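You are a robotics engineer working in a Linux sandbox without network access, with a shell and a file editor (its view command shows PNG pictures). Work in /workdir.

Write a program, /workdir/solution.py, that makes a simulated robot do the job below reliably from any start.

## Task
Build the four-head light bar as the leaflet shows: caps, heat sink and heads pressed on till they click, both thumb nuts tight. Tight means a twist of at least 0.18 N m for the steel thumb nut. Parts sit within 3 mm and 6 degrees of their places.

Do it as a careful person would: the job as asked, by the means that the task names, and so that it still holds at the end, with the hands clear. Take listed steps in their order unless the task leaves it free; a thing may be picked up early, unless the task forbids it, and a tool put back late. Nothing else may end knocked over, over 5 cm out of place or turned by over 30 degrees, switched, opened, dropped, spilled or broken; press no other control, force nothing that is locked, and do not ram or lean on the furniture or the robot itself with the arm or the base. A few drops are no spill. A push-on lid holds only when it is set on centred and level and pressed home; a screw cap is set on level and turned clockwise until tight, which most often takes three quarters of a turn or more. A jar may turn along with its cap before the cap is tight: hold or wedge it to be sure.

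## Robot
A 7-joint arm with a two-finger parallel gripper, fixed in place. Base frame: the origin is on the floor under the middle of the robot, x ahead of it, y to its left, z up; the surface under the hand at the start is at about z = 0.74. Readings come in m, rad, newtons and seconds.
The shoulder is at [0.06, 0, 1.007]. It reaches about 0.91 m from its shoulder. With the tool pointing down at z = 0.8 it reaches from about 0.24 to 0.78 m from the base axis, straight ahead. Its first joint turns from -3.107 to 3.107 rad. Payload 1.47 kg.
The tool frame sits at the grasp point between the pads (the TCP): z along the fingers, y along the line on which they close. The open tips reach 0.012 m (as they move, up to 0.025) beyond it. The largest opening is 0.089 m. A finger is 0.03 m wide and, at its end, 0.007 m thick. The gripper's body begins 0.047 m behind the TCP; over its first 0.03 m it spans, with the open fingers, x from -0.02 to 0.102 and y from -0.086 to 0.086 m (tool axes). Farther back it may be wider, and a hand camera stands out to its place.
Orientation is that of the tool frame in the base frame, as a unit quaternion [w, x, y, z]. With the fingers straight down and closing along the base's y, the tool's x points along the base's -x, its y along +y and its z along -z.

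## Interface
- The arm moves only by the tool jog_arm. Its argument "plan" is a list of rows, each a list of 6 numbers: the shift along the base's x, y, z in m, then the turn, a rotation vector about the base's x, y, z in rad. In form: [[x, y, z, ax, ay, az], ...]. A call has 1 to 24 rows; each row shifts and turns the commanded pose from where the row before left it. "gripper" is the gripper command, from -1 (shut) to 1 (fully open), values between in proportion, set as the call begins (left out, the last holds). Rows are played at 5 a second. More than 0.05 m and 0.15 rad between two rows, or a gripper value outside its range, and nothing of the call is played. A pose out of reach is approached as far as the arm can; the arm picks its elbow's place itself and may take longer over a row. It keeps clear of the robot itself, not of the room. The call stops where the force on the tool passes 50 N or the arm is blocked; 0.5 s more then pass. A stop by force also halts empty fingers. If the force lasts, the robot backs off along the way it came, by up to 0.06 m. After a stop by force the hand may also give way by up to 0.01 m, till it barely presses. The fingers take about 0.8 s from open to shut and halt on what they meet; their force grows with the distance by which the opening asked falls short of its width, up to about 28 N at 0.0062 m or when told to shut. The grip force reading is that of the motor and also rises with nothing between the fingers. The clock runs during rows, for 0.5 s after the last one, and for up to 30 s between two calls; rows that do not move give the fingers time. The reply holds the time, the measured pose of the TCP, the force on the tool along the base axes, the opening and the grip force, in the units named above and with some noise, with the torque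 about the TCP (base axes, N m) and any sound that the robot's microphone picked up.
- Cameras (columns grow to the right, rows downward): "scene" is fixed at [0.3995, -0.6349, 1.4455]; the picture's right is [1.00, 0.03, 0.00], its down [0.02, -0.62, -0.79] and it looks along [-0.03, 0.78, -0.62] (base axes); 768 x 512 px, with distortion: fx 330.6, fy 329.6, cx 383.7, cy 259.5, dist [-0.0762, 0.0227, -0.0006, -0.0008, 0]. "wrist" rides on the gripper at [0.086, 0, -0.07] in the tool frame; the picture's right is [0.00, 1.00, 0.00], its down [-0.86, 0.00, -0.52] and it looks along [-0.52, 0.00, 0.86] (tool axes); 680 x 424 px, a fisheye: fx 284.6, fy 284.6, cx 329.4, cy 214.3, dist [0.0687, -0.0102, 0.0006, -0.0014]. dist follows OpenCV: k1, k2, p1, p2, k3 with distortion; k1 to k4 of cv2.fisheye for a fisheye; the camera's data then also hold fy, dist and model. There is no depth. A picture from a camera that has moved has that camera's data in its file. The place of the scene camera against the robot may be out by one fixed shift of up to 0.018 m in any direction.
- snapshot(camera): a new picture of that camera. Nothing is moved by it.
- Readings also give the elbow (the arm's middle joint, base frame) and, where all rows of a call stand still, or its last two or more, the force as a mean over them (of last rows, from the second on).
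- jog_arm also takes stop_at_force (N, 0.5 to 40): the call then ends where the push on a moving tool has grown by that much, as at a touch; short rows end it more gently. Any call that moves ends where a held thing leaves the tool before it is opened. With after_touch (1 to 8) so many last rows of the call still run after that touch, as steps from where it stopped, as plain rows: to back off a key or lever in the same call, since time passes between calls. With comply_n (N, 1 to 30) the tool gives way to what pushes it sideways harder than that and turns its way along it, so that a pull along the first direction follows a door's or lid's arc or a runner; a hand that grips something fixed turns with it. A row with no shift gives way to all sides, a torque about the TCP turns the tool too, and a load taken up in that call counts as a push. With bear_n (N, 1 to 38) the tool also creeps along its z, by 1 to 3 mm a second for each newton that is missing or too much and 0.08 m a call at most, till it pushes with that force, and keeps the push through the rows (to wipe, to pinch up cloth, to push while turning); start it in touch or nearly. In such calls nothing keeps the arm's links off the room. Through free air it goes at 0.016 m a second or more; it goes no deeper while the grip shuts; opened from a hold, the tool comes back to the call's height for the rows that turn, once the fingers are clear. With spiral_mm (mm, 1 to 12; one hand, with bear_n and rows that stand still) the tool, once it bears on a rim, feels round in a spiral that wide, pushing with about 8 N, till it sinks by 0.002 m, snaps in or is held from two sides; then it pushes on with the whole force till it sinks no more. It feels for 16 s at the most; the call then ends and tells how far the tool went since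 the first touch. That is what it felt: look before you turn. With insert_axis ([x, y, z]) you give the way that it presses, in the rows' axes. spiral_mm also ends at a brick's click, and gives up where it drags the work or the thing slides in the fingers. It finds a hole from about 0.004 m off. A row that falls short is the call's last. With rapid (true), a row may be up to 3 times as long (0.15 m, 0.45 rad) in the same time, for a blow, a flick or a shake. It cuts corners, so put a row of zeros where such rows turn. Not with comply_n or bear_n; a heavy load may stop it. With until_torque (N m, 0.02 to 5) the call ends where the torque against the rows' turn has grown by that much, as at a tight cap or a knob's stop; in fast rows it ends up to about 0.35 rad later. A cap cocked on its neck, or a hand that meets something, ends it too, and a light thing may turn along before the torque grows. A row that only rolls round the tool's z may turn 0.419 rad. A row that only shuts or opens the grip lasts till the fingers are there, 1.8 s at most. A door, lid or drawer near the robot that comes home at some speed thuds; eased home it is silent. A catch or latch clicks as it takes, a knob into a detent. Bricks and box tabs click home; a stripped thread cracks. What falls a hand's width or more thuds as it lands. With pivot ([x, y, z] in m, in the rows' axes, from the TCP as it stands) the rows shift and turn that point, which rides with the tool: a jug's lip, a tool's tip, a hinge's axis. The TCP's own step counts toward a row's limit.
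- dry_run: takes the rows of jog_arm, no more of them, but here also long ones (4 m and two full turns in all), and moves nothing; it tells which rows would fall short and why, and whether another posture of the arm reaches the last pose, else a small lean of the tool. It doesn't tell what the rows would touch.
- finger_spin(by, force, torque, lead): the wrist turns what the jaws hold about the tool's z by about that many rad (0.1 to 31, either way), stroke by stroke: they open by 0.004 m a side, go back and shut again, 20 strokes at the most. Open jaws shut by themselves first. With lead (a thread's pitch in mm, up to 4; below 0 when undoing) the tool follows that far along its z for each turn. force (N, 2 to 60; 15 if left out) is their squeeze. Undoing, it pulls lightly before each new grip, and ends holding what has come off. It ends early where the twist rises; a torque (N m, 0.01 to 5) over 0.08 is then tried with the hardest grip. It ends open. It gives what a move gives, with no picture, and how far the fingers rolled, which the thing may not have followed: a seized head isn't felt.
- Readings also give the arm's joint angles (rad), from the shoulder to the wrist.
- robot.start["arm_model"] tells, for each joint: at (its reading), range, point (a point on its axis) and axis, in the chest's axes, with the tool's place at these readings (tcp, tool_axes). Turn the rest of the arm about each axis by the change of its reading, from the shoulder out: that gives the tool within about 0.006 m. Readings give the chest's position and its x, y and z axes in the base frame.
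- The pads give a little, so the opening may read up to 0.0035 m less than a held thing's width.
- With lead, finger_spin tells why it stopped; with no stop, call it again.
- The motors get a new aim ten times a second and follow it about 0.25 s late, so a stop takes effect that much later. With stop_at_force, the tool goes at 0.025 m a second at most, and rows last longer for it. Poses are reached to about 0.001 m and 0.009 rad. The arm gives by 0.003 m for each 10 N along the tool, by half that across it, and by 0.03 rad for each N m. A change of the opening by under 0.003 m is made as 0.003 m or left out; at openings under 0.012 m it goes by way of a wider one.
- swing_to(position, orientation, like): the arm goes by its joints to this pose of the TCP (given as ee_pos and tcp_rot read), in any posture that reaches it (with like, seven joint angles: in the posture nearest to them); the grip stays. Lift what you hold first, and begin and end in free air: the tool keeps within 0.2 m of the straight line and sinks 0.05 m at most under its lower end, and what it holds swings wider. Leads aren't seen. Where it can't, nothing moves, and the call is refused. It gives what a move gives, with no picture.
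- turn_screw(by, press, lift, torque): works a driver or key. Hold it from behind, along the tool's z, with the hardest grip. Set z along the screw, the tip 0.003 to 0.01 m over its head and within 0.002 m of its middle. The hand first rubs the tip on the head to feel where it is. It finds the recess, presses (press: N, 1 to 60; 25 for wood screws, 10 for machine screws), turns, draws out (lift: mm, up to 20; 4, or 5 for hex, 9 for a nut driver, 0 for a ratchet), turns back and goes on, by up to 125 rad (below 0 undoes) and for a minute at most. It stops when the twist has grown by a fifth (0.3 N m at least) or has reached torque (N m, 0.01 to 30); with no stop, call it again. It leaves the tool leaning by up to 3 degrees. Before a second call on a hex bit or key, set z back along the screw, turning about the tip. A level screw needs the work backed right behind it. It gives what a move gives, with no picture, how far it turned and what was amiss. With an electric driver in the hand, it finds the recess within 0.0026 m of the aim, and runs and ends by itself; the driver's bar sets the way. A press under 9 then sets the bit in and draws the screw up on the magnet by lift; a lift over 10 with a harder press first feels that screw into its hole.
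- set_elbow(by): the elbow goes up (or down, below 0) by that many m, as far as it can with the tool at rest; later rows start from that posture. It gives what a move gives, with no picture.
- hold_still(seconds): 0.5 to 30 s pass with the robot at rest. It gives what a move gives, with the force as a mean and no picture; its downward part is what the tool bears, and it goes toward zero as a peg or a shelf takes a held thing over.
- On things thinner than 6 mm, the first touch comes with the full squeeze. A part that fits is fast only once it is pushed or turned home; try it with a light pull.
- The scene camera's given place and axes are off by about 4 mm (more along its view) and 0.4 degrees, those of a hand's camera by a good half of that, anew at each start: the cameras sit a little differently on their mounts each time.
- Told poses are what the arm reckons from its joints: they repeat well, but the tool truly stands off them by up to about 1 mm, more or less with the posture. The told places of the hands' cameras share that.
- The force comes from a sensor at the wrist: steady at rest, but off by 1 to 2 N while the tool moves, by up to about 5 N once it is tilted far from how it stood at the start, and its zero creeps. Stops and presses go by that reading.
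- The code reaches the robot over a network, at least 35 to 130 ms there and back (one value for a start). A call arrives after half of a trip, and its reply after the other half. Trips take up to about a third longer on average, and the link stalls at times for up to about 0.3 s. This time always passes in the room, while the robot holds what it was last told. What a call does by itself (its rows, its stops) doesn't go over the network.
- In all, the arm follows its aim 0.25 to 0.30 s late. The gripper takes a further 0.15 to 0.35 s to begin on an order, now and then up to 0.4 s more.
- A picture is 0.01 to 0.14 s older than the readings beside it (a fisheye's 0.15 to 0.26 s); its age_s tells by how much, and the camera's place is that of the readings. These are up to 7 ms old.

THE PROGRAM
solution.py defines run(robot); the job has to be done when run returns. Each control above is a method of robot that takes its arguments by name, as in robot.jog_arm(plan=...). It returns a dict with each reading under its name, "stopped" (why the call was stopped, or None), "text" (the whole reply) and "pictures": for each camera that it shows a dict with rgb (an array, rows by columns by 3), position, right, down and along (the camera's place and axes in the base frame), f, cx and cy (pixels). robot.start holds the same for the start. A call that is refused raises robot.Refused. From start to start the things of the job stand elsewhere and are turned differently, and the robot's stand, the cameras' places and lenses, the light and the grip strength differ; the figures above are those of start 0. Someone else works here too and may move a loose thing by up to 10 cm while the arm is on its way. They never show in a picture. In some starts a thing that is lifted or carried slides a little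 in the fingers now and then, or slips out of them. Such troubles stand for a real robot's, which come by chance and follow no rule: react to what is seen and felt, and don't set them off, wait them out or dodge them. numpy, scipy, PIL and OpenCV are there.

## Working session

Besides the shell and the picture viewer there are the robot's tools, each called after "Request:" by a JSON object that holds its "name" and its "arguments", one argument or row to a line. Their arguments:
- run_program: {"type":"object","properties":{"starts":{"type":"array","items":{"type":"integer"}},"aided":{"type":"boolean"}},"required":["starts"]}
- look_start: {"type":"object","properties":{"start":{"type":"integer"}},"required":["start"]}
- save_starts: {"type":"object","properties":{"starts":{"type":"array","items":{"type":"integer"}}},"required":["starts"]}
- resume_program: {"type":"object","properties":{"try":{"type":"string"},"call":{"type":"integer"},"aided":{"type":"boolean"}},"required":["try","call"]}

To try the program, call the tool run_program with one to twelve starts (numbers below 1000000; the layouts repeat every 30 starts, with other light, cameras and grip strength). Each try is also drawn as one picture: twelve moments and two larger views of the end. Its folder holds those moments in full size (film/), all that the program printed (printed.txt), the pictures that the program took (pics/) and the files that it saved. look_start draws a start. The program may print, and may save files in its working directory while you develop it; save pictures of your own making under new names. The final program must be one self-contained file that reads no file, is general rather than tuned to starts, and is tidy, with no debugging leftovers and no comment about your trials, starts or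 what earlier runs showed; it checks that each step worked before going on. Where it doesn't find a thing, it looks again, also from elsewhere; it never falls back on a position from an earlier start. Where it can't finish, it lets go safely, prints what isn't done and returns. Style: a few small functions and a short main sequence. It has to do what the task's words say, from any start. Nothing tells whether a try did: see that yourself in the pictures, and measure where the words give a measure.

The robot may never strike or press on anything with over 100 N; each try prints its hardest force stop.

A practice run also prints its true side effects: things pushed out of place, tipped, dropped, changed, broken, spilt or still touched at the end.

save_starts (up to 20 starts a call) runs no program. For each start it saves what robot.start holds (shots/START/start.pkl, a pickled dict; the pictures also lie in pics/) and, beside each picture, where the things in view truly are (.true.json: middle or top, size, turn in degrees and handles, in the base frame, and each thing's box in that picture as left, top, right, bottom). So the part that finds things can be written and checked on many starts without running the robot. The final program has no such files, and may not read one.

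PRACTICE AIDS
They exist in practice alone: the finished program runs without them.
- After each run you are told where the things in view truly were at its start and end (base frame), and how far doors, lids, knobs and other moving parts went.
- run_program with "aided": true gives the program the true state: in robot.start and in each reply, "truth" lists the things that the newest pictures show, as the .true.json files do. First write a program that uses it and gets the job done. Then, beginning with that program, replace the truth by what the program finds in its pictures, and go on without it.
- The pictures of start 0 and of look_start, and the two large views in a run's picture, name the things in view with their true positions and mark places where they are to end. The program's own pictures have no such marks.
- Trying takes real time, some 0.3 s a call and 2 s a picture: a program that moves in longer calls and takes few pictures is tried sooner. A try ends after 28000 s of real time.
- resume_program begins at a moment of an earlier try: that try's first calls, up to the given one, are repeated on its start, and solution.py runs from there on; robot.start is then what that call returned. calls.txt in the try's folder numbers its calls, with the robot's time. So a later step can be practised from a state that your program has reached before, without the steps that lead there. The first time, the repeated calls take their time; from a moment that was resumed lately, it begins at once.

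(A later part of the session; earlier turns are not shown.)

```bash
cd /workdir; cat src/c_arm.py src/d_models.py
```

```text
# ---------------------------------------------------------------- the arm

MAX_GAP = 0.089
STILL = [0.0] * 6
# Width, thickness and the stretch from the tip, in mm, of the pieces of a finger and its links.
FINGER = ((30, 7.5, 0, 6), (30, 15.3, 6, 41), (31, 20, 41, 46), (31, 26, 46, 52), (31, 42, 52, 100))
FINGER_AS_SEEN = ((31, 7.5, 0, 14), (31, 13, 12, 42), (26, 24, 42, 54), (24, 42, 54, 95))
PALM = [box(58, 104, -77, -47, x=9), box(76, 104, -170, -77), box(84, 84, -290, -170),
        box(80, 44, -125, -47, x=62)]
PALM_AS_SEEN = [box(44, 104, -60, -47), box(76, 104, -80, -60)]


def tip_depth(gap):
    """How far the finger tips reach beyond the TCP at this opening."""
    return math.sqrt(0.055 ** 2 - (gap / 2 - 0.009) ** 2) - 0.030


def fingers(pieces, gap, play=0.0):
    """Boxes round the fingers in the tool frame, over all that they sweep if they open by play."""
    tip, half, play = tip_depth(gap) / MM, gap / 2 / MM, play / MM
    return [box(wide, thick + play, tip - high, tip - low, y=side * (half + (thick + play) / 2))
            for side in (-1, 1) for wide, thick, low, high in pieces]


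def skin(solid, spacing=0.0045):
    """Points all over the faces of the box round a solid."""
    low, high = solid.min(0), solid.max(0)
    axes = [np.linspace(a, b, math.ceil((b - a) / spacing) + 1) for a, b in zip(low, high)]
    points = np.stack(np.meshgrid(*axes), -1).reshape(-1, 3)
    return points[((points == low) | (points == high)).any(1)]


@lru_cache(maxsize=32)
def hand_points(gap, play=0.0):
    return np.vstack([skin(s) for s in fingers(FINGER, gap, play)] + [skin(s, 0.008) for s in PALM])


def step_between(A, B):
    return np.r_[B[:3, 3] - A[:3, 3], turn_between(A, B)]


def pointing_down(xyz, yaw, lean=0.0):
    """A tool pose with the camera on the side that yaw gives, the fingers leaning toward it."""
    return upright(xyz, yaw + math.pi) @ FINGERS_DOWN @ pose(turn=(0, lean, 0))


class Arm:
    """The robot's readings and its moves, by poses instead of rows."""

    def __init__(self, robot):
        self.robot = robot
        self.model = robot.start["arm_model"]
        self.chest = np.array(robot.start["chest position"])
        self.shoulder = self.chest + self.model["point"][1]
        self.mount = np.eye(4)
        self.clicks = 0
        self.read(robot.start)
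        self.camera = inverse(self.tool) @ self.view(robot.start).told

    def read(self, reply):
        w, x, y, z = reply["tcp_rot"]
        self.tool = pose(reply["ee_pos"], Rotation.from_quat([x, y, z, w]).as_rotvec())
        self.joints = np.array(reply["joint angles"])
        self.gap = reply["finger_gap"]
        self.clicks += str(reply.get("heard")).count("snap")
        return reply

    @property
    def tcp(self):
        return self.tool[:3, 3]

    def forward(self, joints):
        """The tool's pose at these joint angles, and a point on each joint's axis with that axis."""
        T, lines = np.eye(4), []
        for angle, at, point, axis in zip(joints, *(self.model[k] for k in ("at", "point", "axis"))):
            point, axis = self.chest + point, np.array(axis)
            lines.append((apply(T, point), T[:3, :3] @ axis))
            T = T @ turned_about(point, axis * (angle - at))
        home = pose(self.chest + self.model["tcp"])
        home[:3, :3] = np.transpose(self.model["tool_axes"])
        return T @ home, *np.transpose(lines, (1, 0, 2))

    def forearm(self, joints):
        """Points under the links from the elbow to the hand."""
        elbow, _, wrist, flange = self.forward(joints)[1][3:]
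        spine = np.vstack([np.linspace(elbow, wrist, 16), np.linspace(wrist, flange, 6)])
        return (spine[:, None] + np.vstack([cylinder(90, -25, -25, sides=12), cylinder(40, -48, -48, sides=6)])).reshape(-1, 3)

    def polar(self, T):
        """Bearing and distance from the shoulder's axis, height, lean and roll of a tool pose."""
        x, y, _ = T[:3, 3] - self.shoulder
        bearing = math.atan2(y, x)
        local = upright((0, 0, 0), -bearing) @ T
        axis = np.cross(-UP, local[:3, 2])
        lean = axis * lean_of(T) / max(norm(axis), 1e-9)
        roll = yaw_of(pose(turn=-lean) @ local)
        return np.array([bearing, math.hypot(x, y), T[2, 3], lean[0], lean[1], roll])

    def from_polar(self, bearing, distance, z, lean_x=0.0, lean_y=0.0, roll=0.0):
        return (upright(self.shoulder * (1, 1, 0), bearing) @ pose((distance, 0, z), (lean_x, lean_y, 0))
                @ pointing_down((0, 0, 0), roll))

    def posture(self, T):
        """Joint angles with the elbow up that reach T with some reserve, or None."""
        if not 0.25 < norm(apply(T, (0, 0, -0.27)) - self.shoulder) < 0.82:
            return None
        bearing, *_, roll = self.polar(T)
        joints, free = np.array([bearing, 0.5, 0, 1.5, 0, 1.0, -roll]), [0, 1, 3, 4, 5, 6]
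        for _ in range(20):
            now, points, axes = self.forward(joints)
            miss = step_between(now, T)
            if norm(miss) < 5e-4:
                low, high = np.transpose(self.model["range"])
                fits = np.all((joints > low + 0.15) & (joints < high - 0.15))
                return joints if fits and joints[3] > 0.68 else None
            J = np.c_[np.cross(axes, now[:3, 3] - points), axes][free].T
            joints[free] += np.clip(np.linalg.solve(J.T @ J + 1e-4 * np.eye(6), J.T @ miss), -0.4, 0.4)
        return None

    def jog(self, rows, gap=None, **options):
        """Play the rows. Gives the reason if they were stopped."""
        if gap is not None:
            options["gripper"] = float(np.clip(2 * gap / MAX_GAP - 1, -1, 1))
        for first in range(0, len(rows), 24):
            plan = [[float(v) for v in row] for row in rows[first:first + 24]]
            stopped = self.read(self.robot.jog_arm(plan=plan, **options))["stopped"]
            if stopped:
                return stopped
        return None

    def follow(self, path, step, **options):
        """Move along path(0..1), easing in and out."""
        def rows(count):
            poses = [path(0.5 * t + 0.25 - 0.25 * math.cos(math.pi * t))
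                     for t in np.linspace(0, 1, count + 1)]
            return np.array([step_between(a, b) for a, b in zip(poses, poses[1:])])
        probe = 16 * rows(16)
        need = max(np.linalg.norm(probe[:, :3], axis=1).max() / step,
                   np.linalg.norm(probe[:, 3:], axis=1).max() / 0.14)
        return self.jog(rows(math.ceil(need + 1e-6)), **options)

    def through(self, poses, step):
        """Move through these poses without a halt."""
        rows = []
        for a, b in zip([self.tool, *poses], poses):
            row = step_between(a, b)
            count = math.ceil(max(norm(row[:3]) / step, norm(row[3:]) / 0.14, 1))
            rows += [row / count] * count
        return self.jog(rows)

    def line_to(self, goal, step=0.03, **options):
        start = self.tool
        shift, turn = goal[:3, 3] - start[:3, 3], turn_between(start, goal)
        return self.follow(lambda t: shifted(turned_about(start[:3, 3], t * turn) @ start, t * shift),
                           step, **options)

    def rise(self, height, step=0.03, **options):
        return self.line_to(shifted(self.tool, height * UP), step, **options)

    def sink(self, depth, force, step=0.002):
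        """Go straight down till the push has grown by force."""
        count = max(1, math.ceil(depth / step))
        return self.jog([[0, 0, -depth / count, 0, 0, 0]] * count, stop_at_force=force)

    def swing_to(self, goal):
        """Go to the goal by the joints, or else round the shoulder."""
        x, y, z, w = Rotation.from_matrix(goal[:3, :3]).as_quat()
        joints = self.posture(goal)
        if joints is None:
            raise Trouble("a place is out of reach")
        try:
            stopped = self.read(self.robot.swing_to(position=goal[:3, 3].tolist(), orientation=[w, x, y, z],
                                                    like=joints.tolist()))["stopped"]
        except self.robot.Refused:
            start, end = self.polar(self.tool), self.polar(goal)
            stopped = self.follow(lambda t: self.from_polar(*(start + t * (end - start))), 0.04)
        if stopped and norm(self.tcp - goal[:3, 3]) > 0.01:
            raise Trouble(f"the arm was stopped on its way: {stopped}")

    def set_gap(self, gap):
        self.jog([STILL], gap=gap)

    def aimed_at(self, target, yaw, lean, distance):
        """The tool pose that has the target in the middle of the picture."""
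        T = pointing_down((0, 0, 0), yaw, lean)
        return shifted(T, target - apply(T @ self.camera, (0, 0, distance)))

    def view(self, reply):
        hand = fingers(FINGER_AS_SEEN, self.gap) + PALM_AS_SEEN
        return View(reply["pictures"]["wrist"], self.mount, [apply(self.tool, s) for s in hand])

    def look(self, gap=None):
        self.jog([STILL], gap=gap)
        return self.view(self.robot.snapshot(camera="wrist"))


# ---------------------------------------------------------------- the kit
# Sizes are in mm. A part's frame has its origin under its middle. The bar's x runs along it and
# its y toward its back.

@dataclass(frozen=True)
class Grip:
    """Ways to hold a part. The yaw is the side that the hand's camera is on."""
    width: float
    tip: float                  # the fingers' lowest corner over the part's foot
    yaws: tuple
    leans: tuple = (0,)
    shifts: tuple = (0,)        # of the fingers toward the camera's side
    skews: tuple = (0,)         # turns by which closing fingers bring the part square to them
    play: float = 7             # room for each finger as it comes down
    corner: float = 12          # how far toward their lower corner leaning fingers hold it

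    def pose(self, yaw, lean=0.0, shift=0.0):
        """The tool's pose in the part's frame."""
        along = min(self.corner, 40 * abs(lean))
        height = self.tip + (15 - along) * abs(math.sin(lean))
        return (upright((0, 0, 0), yaw) @ pointing_down((MM * shift, 0, MM * height), 0, lean)
                @ pose((MM * along * np.sign(lean), 0, -tip_depth(self.width * MM))))

    @property
    def points(self):
        return hand_points(self.width * MM, self.play * MM)

    @property
    def open_gap(self):
        return (self.width + 2 * self.play) * MM


@dataclass
class Seat:
    """Where parts of a kind go on the bar, with the heights of their foot on the way in."""
    places: list
    rim: float                  # it touches nothing above this
    entered: float              # it is in its guides below this
    home: float
    press: tuple = None         # the opening with which finger tips press on it, and its height there
    yaw: float = 0.0
    clicks: bool = False
    thread: float = 0.0         # how much further it is screwed down


@dataclass(eq=False)
class Kind:
    """A sort of thing, in one of the ways in which it can lie."""
    name: str
    solids: list
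    look: list
    face: list = ()             # the flat shapes that it shows from above
    period: float = 0.0         # the turn after which it looks the same; 0 if it is round
    seat: Seat = None
    grips: list = ()            # in which it can be fitted or, if it is tipped, turned up
    other_grips: list = ()      # in which it can be put somewhere handier
    reaches: tuple = (5, 3, 2)  # how many pixels away its edges are sought, round by round
    stuff: str = "part"
    upright: "Kind" = None      # what it is when it isn't tipped

    @property
    def part(self):
        return self.upright or self


@dataclass(eq=False)
class Thing:
    kind: Kind
    pose: np.ndarray

    @property
    def solids(self):
        return [apply(self.pose, solid) for solid in self.kind.solids]

    @property
    def middle(self):
        return apply(self.pose, self.kind.solids[0].mean(0))


def solids_of(things):
    return [solid for thing in things for solid in thing.solids]


def turns(count, first=0.0):
    return tuple(first + TURN * i / count for i in range(count))


BENCH_Z = 0.74
PLATE_TOP, BLOCK_TOP, POST_TOP, STUD_TOP, SCREW_TOP = 40.0, 85.0, 104.5, 79.0, 102.0
POSTS = [(x, 0) for x in (-155.3, -51.8, 51.8, 155.3)]
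BAYS = [(x, 0) for x in (-103.55, 103.55)]
STUDS = [(x, y) for x, _ in BAYS for y in (37.0, -37.0)]
SCREWS = [(x, 0) for x in (-208.0, 208.0)]
LEANS = (0, 0.15, -0.15, 0.3, -0.3, 0.45, -0.45, 0.6, 0.7, 0.8, 0.9, 1.0)
SKEWS = (0.3, -0.3, 0.55, -0.55)
ANY = turns(24)

POST_SOLIDS = [box(13.2, 13.2, PLATE_TOP, POST_TOP, *at, bevel=1) for at in POSTS]
DARK_SOLIDS = (POST_SOLIDS + [cylinder(29.2, PLATE_TOP, 45.8, *at) for at in POSTS]
               + [box(44.3, 100.6, PLATE_TOP, BLOCK_TOP, x, bevel=1.5) for x in (-212.5, 212.5)])
FLANGE = [(sx * x, sy * y) for x, y in ((46, 8), (26, 22)) for sx in (-1, 1) for sy in (-1, 1)]
CONNECTORS = [box(8, 56, 1.6, 12.3, x) for x in (-21, 21)]
RED_BLOCK = box(18, 8, 1.6, 11.4, -8, 36)
CAPACITORS = box(22, 9, 1.6, 12, 9.5, -35)
FAN = box(38, 38, 52.5, 71.5)

BAR = Kind("bar",
           [box(470, 102, 0, PLATE_TOP), *DARK_SOLIDS,
            *[cylinder(3.5, PLATE_TOP, STUD_TOP, *at, sides=6) for at in STUDS],
            *[cylinder(6, BLOCK_TOP, SCREW_TOP, *at, sides=8) for at in SCREWS]],
           [Patch("dark", DARK_SOLIDS)])

STRIP = Kind("peg strip", [box(160, 36, 0, 6), box(126, 3, 6, 15)],
             [Patch("brown", [box(160, 36, 0, 6)])], [box(160, 36, 6, 6)], TURN / 2, stuff="wood")

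LEAFLET = Kind("leaflet", [box(420, 200 - 10 * i, 0, 22 + 17.3 * i, y=100 + 5 * i) for i in range(15)],
               [Patch("bright", [np.vstack([box(420, 0, 4.5, 4.5), box(420, 0, 261.7, 261.7, y=148.5)])])],
               [box(420, 140, 4, 4, y=70)], TURN)

SLEEVE = Kind("sleeve", [cylinder(15, 0, 27.5)],
              [Patch("bright", [cylinder(14.9, 0, 27.4)]), Patch("dark", [cylinder(4, 27.4, 27.4)])],
              [cylinder(15, 27, 27)], 0,
              Seat(STUDS, rim=79.5, entered=75, home=40, press=(7, 27.5)),
              [Grip(15, 13, ANY), Grip(15, 13, ANY, shifts=(0, 9, -9), play=3.5)],
              [Grip(15, 10, ANY, LEANS), Grip(15, 19, ANY, LEANS, play=4, corner=15)])

MOTOR = Kind("motor", [box(42, 42, 0, 27.5), prism(FLANGE, 27.5, 30), cylinder(13, 30, 34.6)],
             [Patch("bright", [prism(FLANGE, 30, 30)]),
              Patch("dark", [cylinder(4.2, 30, 30, x) for x in (-37, 37)]
                    + [cylinder(5.3, 30.1, 30.1, x, y) for x in (-18, 18) for y in (-15, 15)])],
             [prism(FLANGE, 30, 30)], TURN / 2,
             Seat(BAYS, rim=52, entered=47.5, home=40.2, press=(0, 34.6), yaw=TURN / 4),
             [Grip(44, 23, turns(2), play=6)],
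             [Grip(44, 14, turns(2), LEANS), Grip(44, 14, turns(2), LEANS, skews=SKEWS, play=20),
              Grip(13, 29.5, ANY, LEANS, play=5, corner=15)])

CAP = Kind("cap", [cylinder(14, 0, 13.5)], [Patch("blue", [cylinder(13.7, 0, 11.9)])],
           [cylinder(14, 9, 9)], 0,
           Seat(STUDS, rim=79.5, entered=75, home=70, press=(0, 13.5), clicks=True),
           [Grip(14, 4, ANY), Grip(14, 4, ANY, shifts=(0, 9, -9), play=3.5)],
           [Grip(14, 2, ANY, LEANS, corner=14), Grip(14, 7, ANY, LEANS, play=3.5, corner=15)])

BOARD = Kind("board", [box(50, 88, 0, 1.6), box(30, 30, 1.6, 8), RED_BLOCK, CAPACITORS, *CONNECTORS],
             [Patch("red", [RED_BLOCK], weight=5),
              Patch("bright", CONNECTORS, [RED_BLOCK, CAPACITORS]),
              Patch("dark", [box(24.5, 24.5, 8, 8)], CONNECTORS),
              Patch("dark", [box(50, 87.6, 0, 1.6)], [RED_BLOCK, CAPACITORS, *CONNECTORS])],
             [box(50, 56, 8, 8), CAPACITORS], TURN,
             Seat([(0, 0)], rim=56, entered=49.3, home=47.7, press=(0, 8)),
             [Grip(50, 3, (TURN / 4,), shifts=(-22,))],
             [Grip(50, 2.2, turns(2, TURN / 4), LEANS),
              Grip(50, 2.2, turns(2, TURN / 4), LEANS, skews=SKEWS, play=19),
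              Grip(79.5, 2.8, turns(2), LEANS, play=4.5)])

SINK = Kind("heat sink", [box(24, 24, 0, 17.5)],
            [Patch("bright", [box(1.9, 1.9, 17.3, 17.3, 5.5 * i, 5.5 * j)
                              for i in range(-2, 3) for j in range(-2, 3)])],
            [box(24, 24, 8, 8)], TURN / 4,
            Seat([(0, 0)], rim=56.5, entered=54.5, home=52, press=(0, 17.5), clicks=True),
            [Grip(24, 10.5, turns(4)), Grip(24, 10.5, turns(4), shifts=(0, 8, -8), play=3.5)],
            [Grip(24, 2, turns(4), LEANS), Grip(24, 8, turns(4), LEANS, skews=SKEWS, play=9)], reaches=(3, 2, 2))

COVER = Kind("cover", [box(470, 111, 0, 52.5), FAN],
             [Patch("grey", [box(469.5, 110.8, 52.5, 52.5)]),
              Patch("dark", [cylinder(22.5, 52.5, 52.5, *at) for at in POSTS], [FAN]),
              Patch("bright", [box(2.1, 29.6, 71, 71, 5.2 * i - 13) for i in range(6)])],
             [box(470, 111, 52.5, 52.5)], TURN / 2,
             Seat([(0, 0)], rim=87, entered=41, home=36.3, press=(0, 71.5)),
             [Grip(38, 55.5, turns(2, TURN / 4), (0, 0.1, 0.2, 0.3, 0.4, 0.5))])

NUT = Kind("thumb nut", [cylinder(26.5, 0, 14.7)],
           [Patch("bright", [cylinder(26.2, 14.7, 14.7)]), Patch("dark", [cylinder(6.1, 14.7, 14.7)])],
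           [cylinder(26, 14.7, 14.7)], 0,
           Seat(SCREWS, rim=102.5, entered=98.5, home=96, press=(0, 14.7), thread=6.3),
           [Grip(25.5, 4, ANY), Grip(25.5, 4, ANY, shifts=(0, 8, -8), play=3.5)],
           [Grip(25.5, 2, ANY, LEANS, corner=14), Grip(25.5, 8, ANY, LEANS, play=3.5, corner=15)])

HEAD = Kind("head", [box(50, 50, 0, 44), cylinder(46, 44, 50)],
            [Patch("dark", [box(49.6, 49.6, 0, 43.5, bevel=1), cylinder(46, 43.5, 47.5)]),
             Patch("bright", [cylinder(39.4, 46.4, 46.4)])],
            [box(50, 50, 43, 43)], TURN / 4,
            Seat(POSTS, rim=105.5, entered=101, home=92.2, press=(38, 50), clicks=True),
            [Grip(50, 22, turns(4)), Grip(50, 22, turns(4), play=3.5)],
            [Grip(50, 18, turns(4), LEANS), Grip(50, 18, turns(4), LEANS, skews=SKEWS, play=18)])


def tipped(kind, angle, period, grips, other_grips):
    """A part that has fallen over by this angle, with its top toward x."""
    T = pose(turn=(0, angle, 0))
    points = apply(T, np.vstack(kind.solids))
    low, high = points.min(0), points.max(0)
    T = shifted(T, (-(low[0] + high[0]) / 2, 0, -low[2]))
    solids = [apply(T, solid) for solid in kind.solids]
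    look = [Patch(patch.channel, [apply(T, solid) for solid in patch.solids]) for patch in kind.look[:1]]
    face = [solid * (1, 1, 0) + 0.6 * (high[2] - low[2]) * UP for solid in solids]
    return Kind(kind.name, solids, look, face, period, None, grips, other_grips, upright=kind)


TIPPED = [
    tipped(SLEEVE, TURN / 4, TURN / 2,
           [Grip(15, 1.5, turns(2), (-0.15,), (6,), play=4, corner=0)],
           [Grip(15, 2, turns(2), LEANS, (0, 10, -10), play=4), Grip(27.5, 2, turns(2, TURN / 4), LEANS, (0, 10, -10), play=4)]),
]
PARTS = (SLEEVE, MOTOR, CAP, BOARD, SINK, COVER, NUT, HEAD)     # in the leaflet's order
SMALL_PARTS = [kind for kind in PARTS if kind is not COVER] + TIPPED
```

```bash
cd /workdir; cat src/e_find.py src/f_stray.py; cat tmp/shapes.py
```

```text
# ---------------------------------------------------------------- finding things

AREA = np.array([(-0.68, -0.26), (0.68, 0.46)])     # the part of the bench round the bar


def nudged(T, x, frame):
    """T shifted by x[:3] and turned by x[3:6], both in the given frame."""
    return frame @ pose(x[:3], x[3:6]) @ inverse(frame) @ T


def fit(views, look, T, spread, reaches, hidden_by=(), frame=None):
    """Move T till the model's outline lies on the pictures' edges. Also gives the share that does.

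    spread tells how far T is likely to be off along and about the axes of frame (else level ones)."""
    frame = pose(T[:3, 3]) if frame is None else frame
    spread = np.r_[np.maximum(spread, 1e-7), 0.3]
    hidden = [~view.free | view.mask_of(hidden_by, grow=3) for view in views]
    for reach in reaches:
        edges = [find_edges(view, look, T, reach, mask) for view, mask in zip(views, hidden)]
        strength = np.concatenate([e.strength for e in edges])
        if len(strength) < 12:
            return T, 0.0

        def misses(x):
            return np.concatenate([e.misses(nudged(T, x, frame), x[6]) for e in edges])

        x = solve(misses, strength, spread, max(0.8, reach / 2))
        share = np.average(strength * (np.abs(misses(x)) < 0.9), weights=np.concatenate([e.weight for e in edges]))
        T = nudged(T, x, frame)
    return T, share


def calibrate(views, bar, mount):
    """The bar's pose and the camera's true seat on the hand, from pictures of the bar."""
    spread = np.r_[[0.004] * 3, 1e-7, 1e-7, 0.01, [0.003] * 3, [0.005] * 3, 0.3]
    for reach in (8, 5, 3, 2, 2):
        edges = [find_edges(view, BAR.look, bar, reach, ~view.free) for view in views]

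        def misses(x):
            for view in views:
                view.remount(mount @ pose(x[6:9], x[9:12]))
            return np.concatenate([e.misses(nudged(bar, x, bar), x[12]) for e in edges])

        x = solve(misses, np.concatenate([e.strength for e in edges]), spread, max(0.8, reach / 2))
        misses(x)
        bar, mount = nudged(bar, x, bar), mount @ pose(x[6:9], x[9:12])
    return bar, mount


class Chart:
    """A level grid of square cells, on which pictures are laid out as seen from above."""

    def __init__(self, frame, area, cell):
        self.frame, self.low, self.cell = frame, np.array(area[0]), cell
        x, y = np.meshgrid(*[np.arange(a + 1.5 * cell, b, 4 * cell) for a, b in zip(*area)])
        self.nodes = apply(frame, np.stack([x, y, 0 * x], -1))

    def spread(self, values):
        return cv2.resize(values.astype(np.float32), None, fx=4, fy=4)

    def lay(self, view, image, height):
        """The image at that height over the chart, with NaN where the picture doesn't show it."""
        return cv2.remap(np.where(view.free, image, np.nan).astype(np.float32),
                         self.spread(view.project(self.nodes + height * UP)), None,
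                         cv2.INTER_LINEAR, borderValue=np.nan)

    def filled(self, views, stuff, height):
        """From 0 to 1 for each cell: how well the pictures agree that something is at that height."""
        seen = np.array([self.lay(view, view.stuff[stuff], height) for view in views])
        weight = np.isfinite(seen) * [self.spread(view.clarity(self.nodes + height * UP)) for view in views]
        weight /= weight.max(0) + 1e-9
        bare = 1 - np.nan_to_num(seen)
        usual = (bare * weight).sum(0) / (weight.sum(0) + 1e-9)
        most = np.maximum(usual, (bare * np.minimum(1, 4 * weight)).max(0))
        return (1 - (usual + most) / 2).astype(np.float32)

    def place(self, row, column, yaw=0.0):
        return self.frame @ upright([*(self.low + self.cell * np.array([column, row])), 0], yaw)

    def stencil(self, solids, yaw, radius):
        """The solids' footprints, turned by yaw, on a square of cells round their origin."""
        half = math.ceil(radius / self.cell)
        out = np.zeros((2 * half + 1,) * 2, np.uint8)
        for solid in solids:
            corners = apply(upright((0, 0, 0), yaw), solid)[:, :2] / self.cell + half
            cv2.fillConvexPoly(out, cv2.convexHull(np.round(corners * 16).astype(np.int32)), 1, shift=4)
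        return out.astype(np.float32)


class Relief:
    """How high some solids, grown by a margin, stand over the bench, in cells of 1 mm."""
    LOW, SHAPE = np.array([-0.85, -0.35]), (1000, 1700)

    def __init__(self, bar, solids, margin=0.0):
        self.to_bar = inverse(bar)
        self.heights = np.zeros(self.SHAPE, np.float32)
        for solid in sorted((apply(self.to_bar, s) for s in solids), key=lambda s: s[:, 2].max()):
            ring = cv2.convexHull(np.round((solid[:, :2] - self.LOW) / MM).astype(np.int32))
            top = float(solid[:, 2].max() + min(margin, 0.003))
            cv2.fillConvexPoly(self.heights, ring, top)
            cv2.polylines(self.heights, [ring], True, top, max(1, round(2 * margin / MM)))

    def gaps(self, points):
        """How far each point could sink before it meets something."""
        local = apply(self.to_bar, points)
        cells = np.clip(np.round((local[:, :2] - self.LOW) / MM).astype(int), 0, np.array(self.SHAPE[::-1]) - 1)
        return local[:, 2] - self.heights[cells[:, 1], cells[:, 0]]

    def headroom(self, points):
        return float(self.gaps(points).min())

    def hides(self, point, eye):
        return self.headroom(np.linspace(point, eye, 100)) < 0


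def spot_bar(view):
    """The bar's rough pose in an overview: a light plate with dark posts between dark blocks."""
    chart = Chart(upright((0, 0, BENCH_Z), 0), ((-0.2, -0.95), (1.15, 0.95)), 0.004)
    light = np.nan_to_num(np.log(chart.lay(view, view.channels["bright"], 0.045) + 20), nan=4.3)
    found = []
    for yaw in np.radians(np.arange(-180, 0, 2.5)):
        plate, dark, near = (chart.stencil(solids, yaw, 0.27) for solids in (
            [box(380, 100, 0, 0)], DARK_SOLIDS, [box(500, 130, 0, 0)]))
        pattern = plate * (1 - dark) - 2 * dark
        score = cv2.filter2D(light, -1, near * (pattern - pattern.sum() / near.sum()))
        found.append((score.max(), chart.place(*np.unravel_index(score.argmax(), score.shape), yaw)))
    rough = max(found, key=lambda f: f[0])[1]
    return fit([view], BAR.look, rough, [0.01, 0.01, 0.003, 0, 0, 0.05], (8, 5, 3, 2))


def radius_of(solids):
    return max(np.linalg.norm(solid[:, :2], axis=1).max() for solid in solids)


def footprints(views, kind, bar):
    """Poses at which the pictures show this shape with bare bench round it, each with its score."""
    radius = radius_of(kind.face)
    chart = Chart(bar, AREA, 0.002 if radius < 0.06 else 0.004)
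    filled = chart.filled(views, kind.stuff, kind.face[0][0, 2])
    best, best_yaw = np.zeros_like(filled), np.zeros_like(filled)
    for yaw in np.linspace(0, kind.period, int(kind.period * radius / chart.cell / 2) + 1, endpoint=False):
        inside = chart.stencil(kind.face, yaw, radius + 3 * chart.cell)
        around = cv2.dilate(inside, cv2.getStructuringElement(cv2.MORPH_ELLIPSE, (5, 5))) - inside
        score = cv2.filter2D(filled, -1, inside / inside.sum() - around / around.sum())
        best_yaw[score > best] = yaw
        best = np.maximum(best, score)
    peaks = np.argwhere((best > 0.35) & (best == ndimage.maximum_filter(best, int(radius / chart.cell) | 1)))
    return [(best[r, c], chart.place(r, c, best_yaw[r, c])) for r, c in peaks]


def refit(thing, views, reaches):
    """The thing as these pictures show it on its support, and the share of its outline that is seen."""
    turn = 0.003 / radius_of(thing.kind.solids) if thing.kind.period else 0
    T, share = fit(views, thing.kind.look, thing.pose, [0.003, 0.003, 0, 0, 0, turn], reaches)
    return Thing(thing.kind, T), share


def overlap(a, b):
    """Whether the footprints of two things cover much of each other. Things may stand on the strip."""
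    if (a.kind is STRIP) != (b.kind is STRIP):
        return False
    rings = [cv2.convexHull(np.vstack(t.solids)[:, :2].astype(np.float32) / np.float32(MM)) for t in (a, b)]
    return cv2.intersectConvexConvex(*rings)[0] > 0.3 * min(map(cv2.contourArea, rings))


def supported(thing, known):
    """The thing lifted onto the strip if it stands within its outline."""
    for strip in (other for other in known if other.kind is STRIP):
        x, y, _ = apply(inverse(strip.pose), thing.middle)
        if abs(x) < 0.08 and abs(y) < 0.018:
            return Thing(thing.kind, shifted(thing.pose, 0.006 * UP))
    return thing


def guesses(views, kind, bar, known):
    """Things of this kind that may be on the bench, each with how well the pictures bear it out."""
    relief = Relief(bar, solids_of(known))
    big, middle = radius_of(kind.face) > 0.06, kind.face[0].mean(0)
    ways = [pose()] + [turned_about(middle, math.pi * UP)] * (kind.period == TURN)
    for (score, T), way in itertools.product(footprints(views, kind, bar), ways):
        thing = supported(Thing(kind, T @ way), known)
        top = apply(T, middle + 0.01 * UP)
        clear = [v for v in views if v.sees(top[None])[0] and not relief.hides(top, v.eye)]
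        best = sorted(clear, key=lambda v: -v.clarity(top))[:5 if big else 3]
        if best and best[0].clarity(top) > 2 and not any(overlap(thing, other) for other in known):
            thing, share = refit(thing, best, (8, 5, 3, 2) if big else kind.reaches)
            thing.q = (round(float(score), 2), round(float(share), 2))  #DEV
            if share > 0.35 and score + share > 1.0:
                yield score + share, thing


def detect(views, bar, known):
    """The things that the pictures show on the bench, beside the known ones."""
    def wanted(kind):
        count = len(kind.part.seat.places) if kind.part.seat else 1
        return sum(thing.kind.part is kind.part for thing in known + found) < count

    found = []
    for kinds in ((COVER, LEAFLET, STRIP), SMALL_PARTS):
        ranked = [guess for kind in filter(wanted, kinds) for guess in guesses(views, kind, bar, known + found)]
        for _, thing in sorted(ranked, key=lambda guess: -guess[0]):
            if wanted(thing.kind) and not any(overlap(thing, other) for other in found):
                found.append(thing)
    return found


def bench_outline(views, bar):
    """A convex outline, in the base frame, round all of the bench that the pictures show bare."""
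    chart = Chart(bar, AREA, 0.004)
    bare = chart.filled(views, "part", 0) + chart.filled(views, "wood", 0) < 0.2
    cells = cv2.convexHull(np.argwhere(ndimage.binary_opening(bare, iterations=3)).astype(np.int32))
    return np.array([chart.place(*cell)[:2, 3] for cell in cells[:, 0]], np.float32)


# ---------------------------------------------------------------- finding a part that has fallen

def all_round(count):
    """Directions spread evenly over the sphere."""
    z, angle = np.linspace(-1, 1, 2 * count + 1)[1::2], np.arange(count) * math.pi * (3 - math.sqrt(5))
    return np.c_[np.sqrt(1 - z * z) * np.cos(angle), np.sqrt(1 - z * z) * np.sin(angle), z]


SIGHTS = all_round(300)


def hull_edges(hull, spacing):
    """Short pieces of a hull's edges: their middles, their runs and the normals of their two faces."""
    pieces = []
    for face, (corners, others) in enumerate(zip(hull.simplices, hull.neighbors)):
        for corner, other in enumerate(others):
            a, b = hull.points[np.delete(corners, corner)]
            normals, count = hull.equations[[face, other], :3], math.ceil(norm(b - a) / spacing)
            if face < other and normals[0] @ normals[1] < 0.9999:
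                pieces += [(a + (b - a) * (i + 0.5) / count, (b - a) / count, *normals) for i in range(count)]
    return pieces


def first_hits(hulls, points, sight):
    """How far beyond each point a look from this side meets a hull, with the normal there and which it is."""
    depths, normals = [], []
    for hull in hulls:
        planes = hull.equations
        rate = planes[:, :3] @ sight + 1e-9
        reach = (points @ planes[:, :3].T + planes[:, 3]) / rate
        front = np.where(rate > 0, reach, -np.inf)
        depths.append(np.where(front.max(1) < reach[:, rate < 0].min(1) - 1e-5, front.max(1), np.inf))
        normals.append(planes[front.argmax(1), :3])
    nearest, each = np.argmin(depths, 0), np.arange(len(points))
    return np.array(depths)[nearest, each], np.array(normals)[nearest, each], nearest


def some_of(weights, count):
    run = np.cumsum(weights)
    return np.searchsorted(run, (np.arange(count) + 0.5) * run[-1] / count)


@lru_cache
def sketches(kind):
    """What shows of a part from each of the sights: points on its edges, with their runs, their faces'
    normals and their whole length; and points on its faces, with their normals and shades."""
    hulls = [ConvexHull(solid - kind.middle) for solid, _ in kind.shape]
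    shades = np.array([shade for _, shade in kind.shape])
    edges = np.array([piece for hull in hulls for piece in hull_edges(hull, kind.size / 15)])
    points, runs, sides = edges[:, 0], edges[:, 1], edges[:, 2:]
    rays = np.random.default_rng(0).uniform(-0.5, 0.5, (600, 3)) * np.ptp(points, axis=0)
    sharp, rows = sides.prod(1).sum(1) < 0.6, []
    for sight in SIGHTS:
        facing = sides @ sight > 0
        shown = np.flatnonzero(facing.any(1) & (sharp | ~facing.all(1)))
        shown = shown[first_hits(hulls, points[shown], sight)[0] > -0.0003]
        lengths = np.linalg.norm(np.cross(runs[shown], sight), axis=1)
        shown = shown[some_of(lengths, 96)]
        depths, normals, solids = first_hits(hulls, rays, sight)
        hit = some_of(np.isfinite(depths), 96)
        rows.append((points[shown], runs[shown], (sides * facing[..., None])[shown], lengths.sum(),
                     rays[hit] - depths[hit, None] * sight, normals[hit], shades[solids[hit]]))
    return [np.array(column, np.float32) for column in zip(*rows)]


def likeness(view, images, kind, turns, places, stride):
    """How well a picture bears out a part in each of these attitudes and places.

    Its edges have to show, above all those of the faces that the light from above makes bright;
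    its faces have to be shaded so, and not to be bare bench."""
    sight = (np.einsum("ni,nij->nj", view.eye - places, turns) @ SIGHTS.T).argmax(1)
    points, runs, sides, length, spots, normals, shades = (
        table[sight, ::stride] if table.ndim > 1 else table[sight] / table.mean() for table in sketches(kind))
    lines, bright, bare = images

    def pixels(points):
        return view.project(points @ turns.transpose(0, 2, 1) + places[:, None])

    def at(image, pixels):
        return image[tuple(np.clip(np.round(pixels), 0, view.size - 1).astype(int).T[::-1])].T

    def light(normals):
        return np.maximum(0, np.einsum("n...i,ni->n...", normals, turns[:, 2])) ** 2

    starts, spots = pixels(points), pixels(spots)
    way = (pixels(points + runs) - starts) @ (1, 1j)
    match = (at(lines, starts) * np.conj(way) / (way + 1e-9)).real
    edges = np.average(match, 1, WEAK + light(sides).max(2))
    both = np.array([at(bright, spots) + 10, shades * (0.4 + 0.6 * light(normals))])
    seen, due = both / both.mean(2, keepdims=True) - 1
    shading = (2 * (seen * due).mean(1) + 0.01) / ((seen ** 2 + due ** 2).mean(1) + 0.01)
    return (edges - BASE) * length ** POW + SHADE * shading - BARE * at(bare, spots).mean(1)


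def clues(view, kind, blur):
    """A picture's edges, brightness and what can't be this part, for a search that may be off by blur pixels."""
    bare = 1 - np.nan_to_num(view.stuff["part"], nan=1) * view.free
    if kind is CAP:
        bare = np.clip(2 - view.channels["blue"] / 30, 0, 1)
    lines = ndimage.gaussian_filter(view.lines, blur) * 2.5 * blur
    return lines / np.maximum(1, abs(lines)), ndimage.gaussian_filter(view.channels["bright"], blur - 1), bare


def varied(turns, places, scores, count):
    """The indices of the best scores, with a handicap for each better one that is tilted and placed alike."""
    groups = np.c_[np.digitize(turns[:, 2, 2], (-0.7, 0.7, 0.98)), np.round(places[:, :2] / 0.03)]
    order, better = np.argsort(-scores)[:30 * count], Counter()
    handicaps = []
    for group in map(tuple, groups[order]):
        better[group] += 1
        handicaps.append(4 * better[group] / count)
    return order[np.argsort(handicaps - scores[order])[:count]]


class Search:
    """Tries a part in many attitudes and places against some pictures."""

    def __init__(self, views, kind, relief):
        self.views, self.kind, self.relief = views, kind, relief
        self.random = np.random.default_rng(0)
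        self.skin = 0.92 * (np.vstack([skin(s, kind.size / 5) for s in kind.solids]) - kind.middle)

    def clearance(self, turns, places):
        points = self.skin @ turns.transpose(0, 2, 1) + places[:, None]
        return self.relief.gaps(points.reshape(-1, 3)).reshape(len(places), -1).min(1)

    def scores(self, turns, places, images, stride=1):
        """The mean likeness in the three most telling of the four pictures that show each place best."""
        clarity = np.array([view.clarity(places) * view.sees(places) for view in self.views])
        chosen = (clarity >= np.sort(clarity, 0)[-4:][0]) & (clarity > 0)
        scores = np.full(clarity.shape, -0.3)
        for view, image, row, some in zip(self.views, images, scores, chosen):
            row[some] = likeness(view, image, self.kind, turns[some], places[some], stride)
        return np.sort(scores, 0)[-3:].mean(0)

    def dropped(self, spots):
        """The part lying at these spots, mostly on one of its faces."""
        count, random = len(spots), self.random
        tilts = np.choose(random.choice(5, count, p=(0.25, 0.3, 0.1, 0.2, 0.15)),
                          [0, TURN / 4, TURN / 2, 0.8 * random.random(count), math.pi * random.random(count)])
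        angles = np.c_[random.integers(4, size=count) * TURN / 4, tilts, TURN * random.random(count)]
        turns = Rotation.from_euler("zyz", angles).as_matrix()
        return turns, spots - self.clearance(turns, spots)[:, None] * UP + 0.04 * self.kind.size * UP / 2

    def improved(self, turns, places, images, step, stride, tries=8):
        """Each attitude and place, or the best of a few near it, with its score."""
        turns, places = np.repeat(turns, tries, 0), np.repeat(places, tries, 0)
        steps = step * self.random.normal(size=(len(turns), 6)) * (self.random.random((len(turns), 6)) < 0.5)
        steps *= self.random.lognormal(0, 0.8, (len(turns), 1))
        steps[::tries] = 0
        turns = Rotation.from_rotvec(steps[:, 3:] / (0.4 * self.kind.size)).as_matrix() @ turns
        places = places + steps[:, :3]
        clearance = self.clearance(turns, places)
        scores = self.scores(turns, places, images, stride) - 20 * np.maximum(abs(clearance - 0.003) - 0.004, 0)
        best = scores.reshape(-1, tries).argmax(1) + np.arange(0, len(turns), tries)
        return turns[best], places[best], scores[best]

    def results(self, spots, count):
        """Poses in which the pictures may show the part near these spots, with their scores, the best first."""
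        spots = spots[self.random.integers(len(spots), size=count)] + self.random.normal(0, 0.002, (count, 3))
        images = [clues(view, self.kind, 2.5) for view in self.views]
        turns, places, scores = map(np.concatenate, zip(*(
            self.improved(*self.dropped(some), images, 0, 3, tries=1) for some in np.array_split(spots, count // 5000))))
        for blur, keep, step, rounds, stride in ((2.5, 600, 0.002, 4, 3), (1.5, 200, 0.001, 8, 2), (1, 48, 0.0006, 16, 1)):
            best = varied(turns, places, scores, keep)
            turns, places = turns[best], places[best]
            images = [clues(view, self.kind, blur) for view in self.views]
            for _ in range(rounds):
                turns, places, scores = self.improved(turns, places, images, step, stride)
        poses = np.tile(np.eye(4), (len(turns), 1, 1))
        poses[:, :3, :3], poses[:, :3, 3] = turns, places - turns @ self.kind.middle
        return [(scores[i], poses[i]) for i in np.argsort(-scores)]
FLOOR,BASE,POW,SHADE,WEAK,BARE=[float(os.environ.get(k,d)) for k,d in (('FLOOR',0.35),('BASE',0.2),('POW',0.5),('SHADE',0.5),('WEAK',0.25),('BARE',0.7))]
PINS=[(box(2, 2, 3, 17.3, 5.5 * i, 5.5 * j),1) for i in range(-2, 3) for j in range(-2, 3)]
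SLEEVE.shape=[(cylinder(14.9,0,27.4),1),(cylinder(4,-0.1,27.5),.4)]
CAP.shape=[(np.vstack([cylinder(13.8,0,11.6),cylinder(9.5,13.5,13.5)]),1),(cylinder(4.5,-0.1,5),.3)]
NUT.shape=[(cylinder(26,3.7,14.7),1),(cylinder(15,0,3.7),1),(cylinder(6.1,-0.1,14.8),.2)]
SINK.shape=[(box(24,24,0,3),.8),*PINS]
HEAD.shape=[(box(49.8,49.8,0,43.5),.3),(cylinder(46,43.5,47.5),.3),(cylinder(39.4,45,47.6),1),(box(16,16,-0.1,5),.2)]
MOTOR.shape=[(box(42,42,0,27.5),1),(prism(FLANGE,27.5,30),1),(cylinder(13,30,34.6),1),(cylinder(25,29,30.1),.6)]+[(cylinder(4.2,27.4,30.1,x),.3) for x in (-37,37)]
BOARD.shape=[(box(50,87.6,0,1.6),.35),(box(30,30,1.6,8),.5),(RED_BLOCK,.6),*[(c,1) for c in CONNECTORS]]
COVER.shape=[(box(470,111,0,52.5),1),(FAN,1)]+[(cylinder(22.5,50,52.6,*at),.3) for at in POSTS]
for k in PARTS:
    P=np.vstack(k.solids); k.middle=(P.min(0)+P.max(0))/2; k.size=norm(P.max(0)-P.min(0))
```

```bash
cd /workdir; cat src/g_plan.py
```

```text
# ---------------------------------------------------------------- planning

MARGINS = {0.008: 0.0, 0.005: 0.4, 0.0025: 1.2}     # room round the hand, and the cost of having no more
TURNED_LEAN = 1.15      # of the tool, when it sets a tipped part up again


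@dataclass
class Grasp:
    """A thing, and the tool's pose in the thing's frame."""
    thing: Thing
    grip: Grip
    tool: np.ndarray
    lean: float = 0.0
    skew: float = 0.0
    cost: float = 0.0
    slide: float = 0.0          # how far the thing has slid down in the fingers

    @property
    def pose(self):
        """The tool's pose before the fingers close."""
        return self.thing.pose @ upright((0, 0, 0), self.skew) @ self.tool

    @property
    def turns_up(self):
        return bool(self.thing.kind.upright) and self.grip in self.thing.kind.grips


@dataclass
class Bench:
    """What is known of the bench, and the arm that works at it."""
    arm: Arm
    fitted: list                    # the bar and what is on it
    loose: list = field(default_factory=list)
    held: Grasp = None
    lost_at: np.ndarray = None      # where a part was last, if it has got away
    outline: np.ndarray = None
    surveys: int = 0
    failed: list = field(default_factory=list)      # tool poses at which a grasp didn't work

    @property
    def bar(self):
        return self.fitted[0].pose

    @property
    def things(self):
        return self.fitted + self.loose

    @property
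    def ceiling(self):
        """A height that is safely over everything but the leaflet."""
        return max(s[:, 2].max() for s in solids_of(t for t in self.things if t.kind is not LEAFLET)) + 0.025

    @property
    def carried(self):
        """The held thing, where it is now."""
        return Thing(self.held.thing.kind, shifted(self.arm.tool @ inverse(self.held.tool), -self.held.slide * UP))

    def free_places(self, kind):
        taken = [apply(inverse(self.bar), thing.pose[:3, 3]) / MM for thing in self.fitted if thing.kind is kind]
        return [place for place in kind.seat.places if all(apart(place, other) > 10 for other in taken)]

    def relief(self, margin, without=None):
        return Relief(self.bar, solids_of(t for t in self.things if t is not without), margin)

    def body(self):
        """Points on the hand and on what it holds, with some room for that to slide, in the tool frame."""
        if not self.held:
            return hand_points(MAX_GAP - 0.07, 0.035)
        skins = apply(self.carried.pose, np.vstack([skin(solid, 0.008) for solid in self.held.thing.kind.solids]))
        return np.vstack([hand_points(self.held.grip.width * MM), apply(inverse(self.arm.tool), skins - 0.01 * UP)])

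    def inland(self, point):
        """How far a point is from the bench's edge."""
        return cv2.pointPolygonTest(self.outline, (float(point[0]), float(point[1])), True)


def crowding(reliefs, points):
    """The cost of having the hand's points this near to other things."""
    return next((cost for relief, cost in zip(reliefs, MARGINS.values())
                 if relief.headroom(points) > 0.0008), math.inf)


def reachable(bench, T, relief):
    """Whether the arm gets to T without touching anything, and can lift a thing from there."""
    joints = bench.arm.posture(T)
    return (joints is not None and relief.headroom(bench.arm.forearm(joints)) > 0
            and bench.arm.posture(shifted(T, (bench.ceiling - BENCH_Z) * UP)) is not None)


def has_failed(bench, T):
    return any(apart(T[:, 3], other[:, 3]) < 0.02 and norm(T - other) < 0.3 for other in bench.failed)


def awkwardness(bench, grasp, reliefs):
    """A cost that grows with the tool's lean and roll and with what is in its way or its sight."""
    T, lean = grasp.pose, abs(grasp.lean)
    if has_failed(bench, T):
        return math.inf
    hidden = reliefs[-1].hides(grasp.thing.middle + 0.01 * UP, apply(T, bench.arm.camera[:3, 3]) + 0.1 * UP)
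    return (crowding(reliefs, apply(T, grasp.grip.points)) + hidden + lean + lean ** 2 + abs(grasp.skew)
            + 0.1 * abs(bench.arm.polar(T)[5]))


def grasps(bench, thing, grips):
    """The ways in which the thing can be taken where it is, the best first."""
    reliefs = [bench.relief(margin, without=thing) for margin in MARGINS]
    options = []
    for rank, grip in enumerate(grips):
        for yaw, lean, shift, skew in itertools.product(grip.yaws, grip.leans, grip.shifts, grip.skews):
            options.append(Grasp(thing, grip, grip.pose(yaw, lean, shift), lean, skew))
            options[-1].cost = rank + awkwardness(bench, options[-1], reliefs)
        options.sort(key=lambda grasp: grasp.cost)
        while options and options[0].cost < (math.inf if grip is grips[-1] else rank + 1):
            grasp = options.pop(0)
            if reachable(bench, grasp.pose, reliefs[1]):
                yield grasp


def fitting_grasp(bench, things):
    """The best grasp in which one of these things can be fitted straight away, or None."""
    options = [next(grasps(bench, thing, thing.kind.grips), None) for thing in things if thing.kind.seat]
    return min(filter(None, options), key=lambda g: g.cost, default=None)


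def free_spots(bench, thing):
    """Places on the bench within easy reach that have room for the thing, the best first."""
    relief = bench.relief(0, without=thing)
    room = cv2.distanceTransform((relief.heights == 0).astype(np.uint8), cv2.DIST_L2, 3) * MM
    radius, spots = radius_of(thing.kind.solids), []
    for x, y in itertools.product(*(np.arange(low, high, 0.025) for low, high in AREA.T)):
        point = apply(bench.bar, (x, y, 0))
        column, row = np.round(((x, y) - relief.LOW) / MM).astype(int)
        spare = min(room[row, column], bench.inland(point) - 0.02) - radius
        if spare > 0.012 and 0.36 < apart(point, bench.arm.shoulder) < 0.66:
            spots.append((abs(apart(point, thing.middle) - 0.2) - 10 * min(spare, 0.06), point))
    return [point for _, point in sorted(spots, key=lambda spot: spot[0])]


def setting(grasp):
    """The tool's pose, leaning toward x, that brings the grasped thing down at the origin."""
    lean = TURNED_LEAN if grasp.turns_up else grasp.lean
    T = pointing_down((0, 0, 0), math.pi * (lean < -0.1), lean)
    solid = apply(T @ inverse(grasp.tool), np.vstack(grasp.thing.kind.solids))
    lowest = min(solid[:, 2].min(), apply(T, grasp.grip.points)[:, 2].min() - MM)
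    return shifted(T, -np.r_[solid.mean(0)[:2], lowest])


def parking(bench, grasp):
    """A tool pose for putting the grasped thing down where it can then be taken on, or None."""
    thing, down = grasp.thing, setting(grasp)
    reliefs = [bench.relief(margin, without=thing) for margin in MARGINS]
    onward, rest = thing.kind.grips[0], down @ inverse(grasp.tool)
    if grasp.turns_up:
        onward, rest = thing.kind.part.grips[0], pose()
    again = [rest @ onward.pose(yaw, onward.leans[0], onward.shifts[0])
             for yaw in onward.yaws[::1 + len(onward.yaws) // 8]]

    def suits(T, grip):
        return (not has_failed(bench, T) and crowding(reliefs, apply(T, grip.points)) < 1
                and reachable(bench, T, reliefs[0]))

    for spot in free_spots(bench, thing)[:150]:
        for roll in (0, 0.5, -0.5, 1, -1, 1.6, -1.6):
            frame = upright(spot, bench.arm.polar(pose(spot))[0] + roll)
            if suits(frame @ down, grasp.grip) and any(suits(frame @ T, onward) for T in again):
                return frame @ down
    return None


def parking_grasp(bench, things):
    """A grasp in which one of these things, or else one that is in their way, can be moved; or None."""
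    def distance(other):
        return min(apart(other.middle, thing.middle) for thing in things)

    near = [t for t in bench.loose if t.kind in SMALL_PARTS and t not in things and distance(t) < 0.1]
    for thing in things + sorted(near, key=distance):
        for grips in [thing.kind.grips] * bool(thing.kind.upright) + [thing.kind.other_grips]:
            for grasp in itertools.islice(grasps(bench, thing, grips), 4):
                if parking(bench, grasp) is not None:
                    return grasp
    return None


def seat_pose(bar, grasp, place, height):
    """The pose of a grasped part over its place, turned so that the camera is behind the bar."""
    kind = grasp.thing.kind
    spare = wrap(TURN / 4 - kind.seat.yaw - yaw_of(grasp.tool))
    turn = round(spare / kind.period) * kind.period if kind.period else spare
    return bar @ upright(MM * np.array([*place, height]), kind.seat.yaw + turn)


def cheapest_way(cost, start, end):
    """The cells on the cheapest way over a grid of costs."""
    steps = [step for step in itertools.product((-1, 0, 1), repeat=2) if any(step)]
    total = np.full(cost.shape, math.inf)
    total[end] = 0
    for _ in range(sum(cost.shape)):
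        total = np.min([total] + [np.roll(total, step, (0, 1)) + norm(step) * cost for step in steps], 0)
    way = [start]
    while way[-1] != end:
        way.append(min((tuple(np.add(way[-1], step) % cost.shape) for step in steps), key=total.__getitem__))
    return way + [end]


def route(bench, start, end):
    """Points from start to end that keep over the bare bench where they can."""
    near, far = (bench.relief(bench.held.grip.width * MM / 2 + margin).heights[::10, ::10] for margin in (0.035, 0.07))
    heights = np.maximum(near, far - 0.06)
    rows, columns = np.indices(heights.shape)
    points = apply(bench.bar, 10 * MM * np.stack([columns, rows, 0 * rows], -1) + (*Relief.LOW, 0))

    def distances(point):
        return np.linalg.norm((points - point)[..., :2], axis=-1)

    risky = (np.apply_along_axis(bench.inland, -1, points) < 0.06) | (abs(distances(bench.arm.shoulder) - 0.49) > 0.19)
    ends = [np.unravel_index(distances(point).argmin(), heights.shape) for point in (start, end)]
    way = np.array([points[cell] for cell in cheapest_way(1 + heights / 0.015 + 20 * risky, *ends)])
    way = ndimage.gaussian_filter1d(way, 2, axis=0, mode="nearest")
    return way + np.linspace(start - way[0], end - way[-1], len(way))


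def low_path(bench, goal):
    """Tool poses that lift the held thing and bring it over the goal, just clear of all on the way."""
    arm, relief, body = bench.arm, bench.relief(0.012), bench.body()
    way = route(bench, arm.tcp, goal[:3, 3])[:, :2]
    run = np.r_[0, np.cumsum(np.linalg.norm(np.diff(way, axis=0), axis=1) + 1e-9)]
    first, last = arm.polar(arm.tool)[3:], arm.polar(goal)[3:]
    shares = np.linspace(0, 1, 2 + int(max(run[-1] / 0.018, norm(last - first) / 0.1)))
    places = np.transpose([np.interp(shares * run[-1], run, column) for column in way.T])
    poses = [arm.from_polar(*arm.polar(pose((x, y, 0)))[:3], *(first + share * (last - first)))
             for (x, y), share in zip(places, shares)]
    needed = np.array([0.012 - relief.headroom(apply(T, body)) for T in poses])
    needed[[0, -1]] = np.maximum(needed[[0, -1]], (arm.tcp[2], goal[2, 3]))
    index = np.arange(len(poses))
    heights = (needed - 0.014 * np.maximum(0, abs(index[:, None] - index) - 1)).max(1)
    return [shifted(T, height * UP) for T, height in zip(poses, heights)]
```

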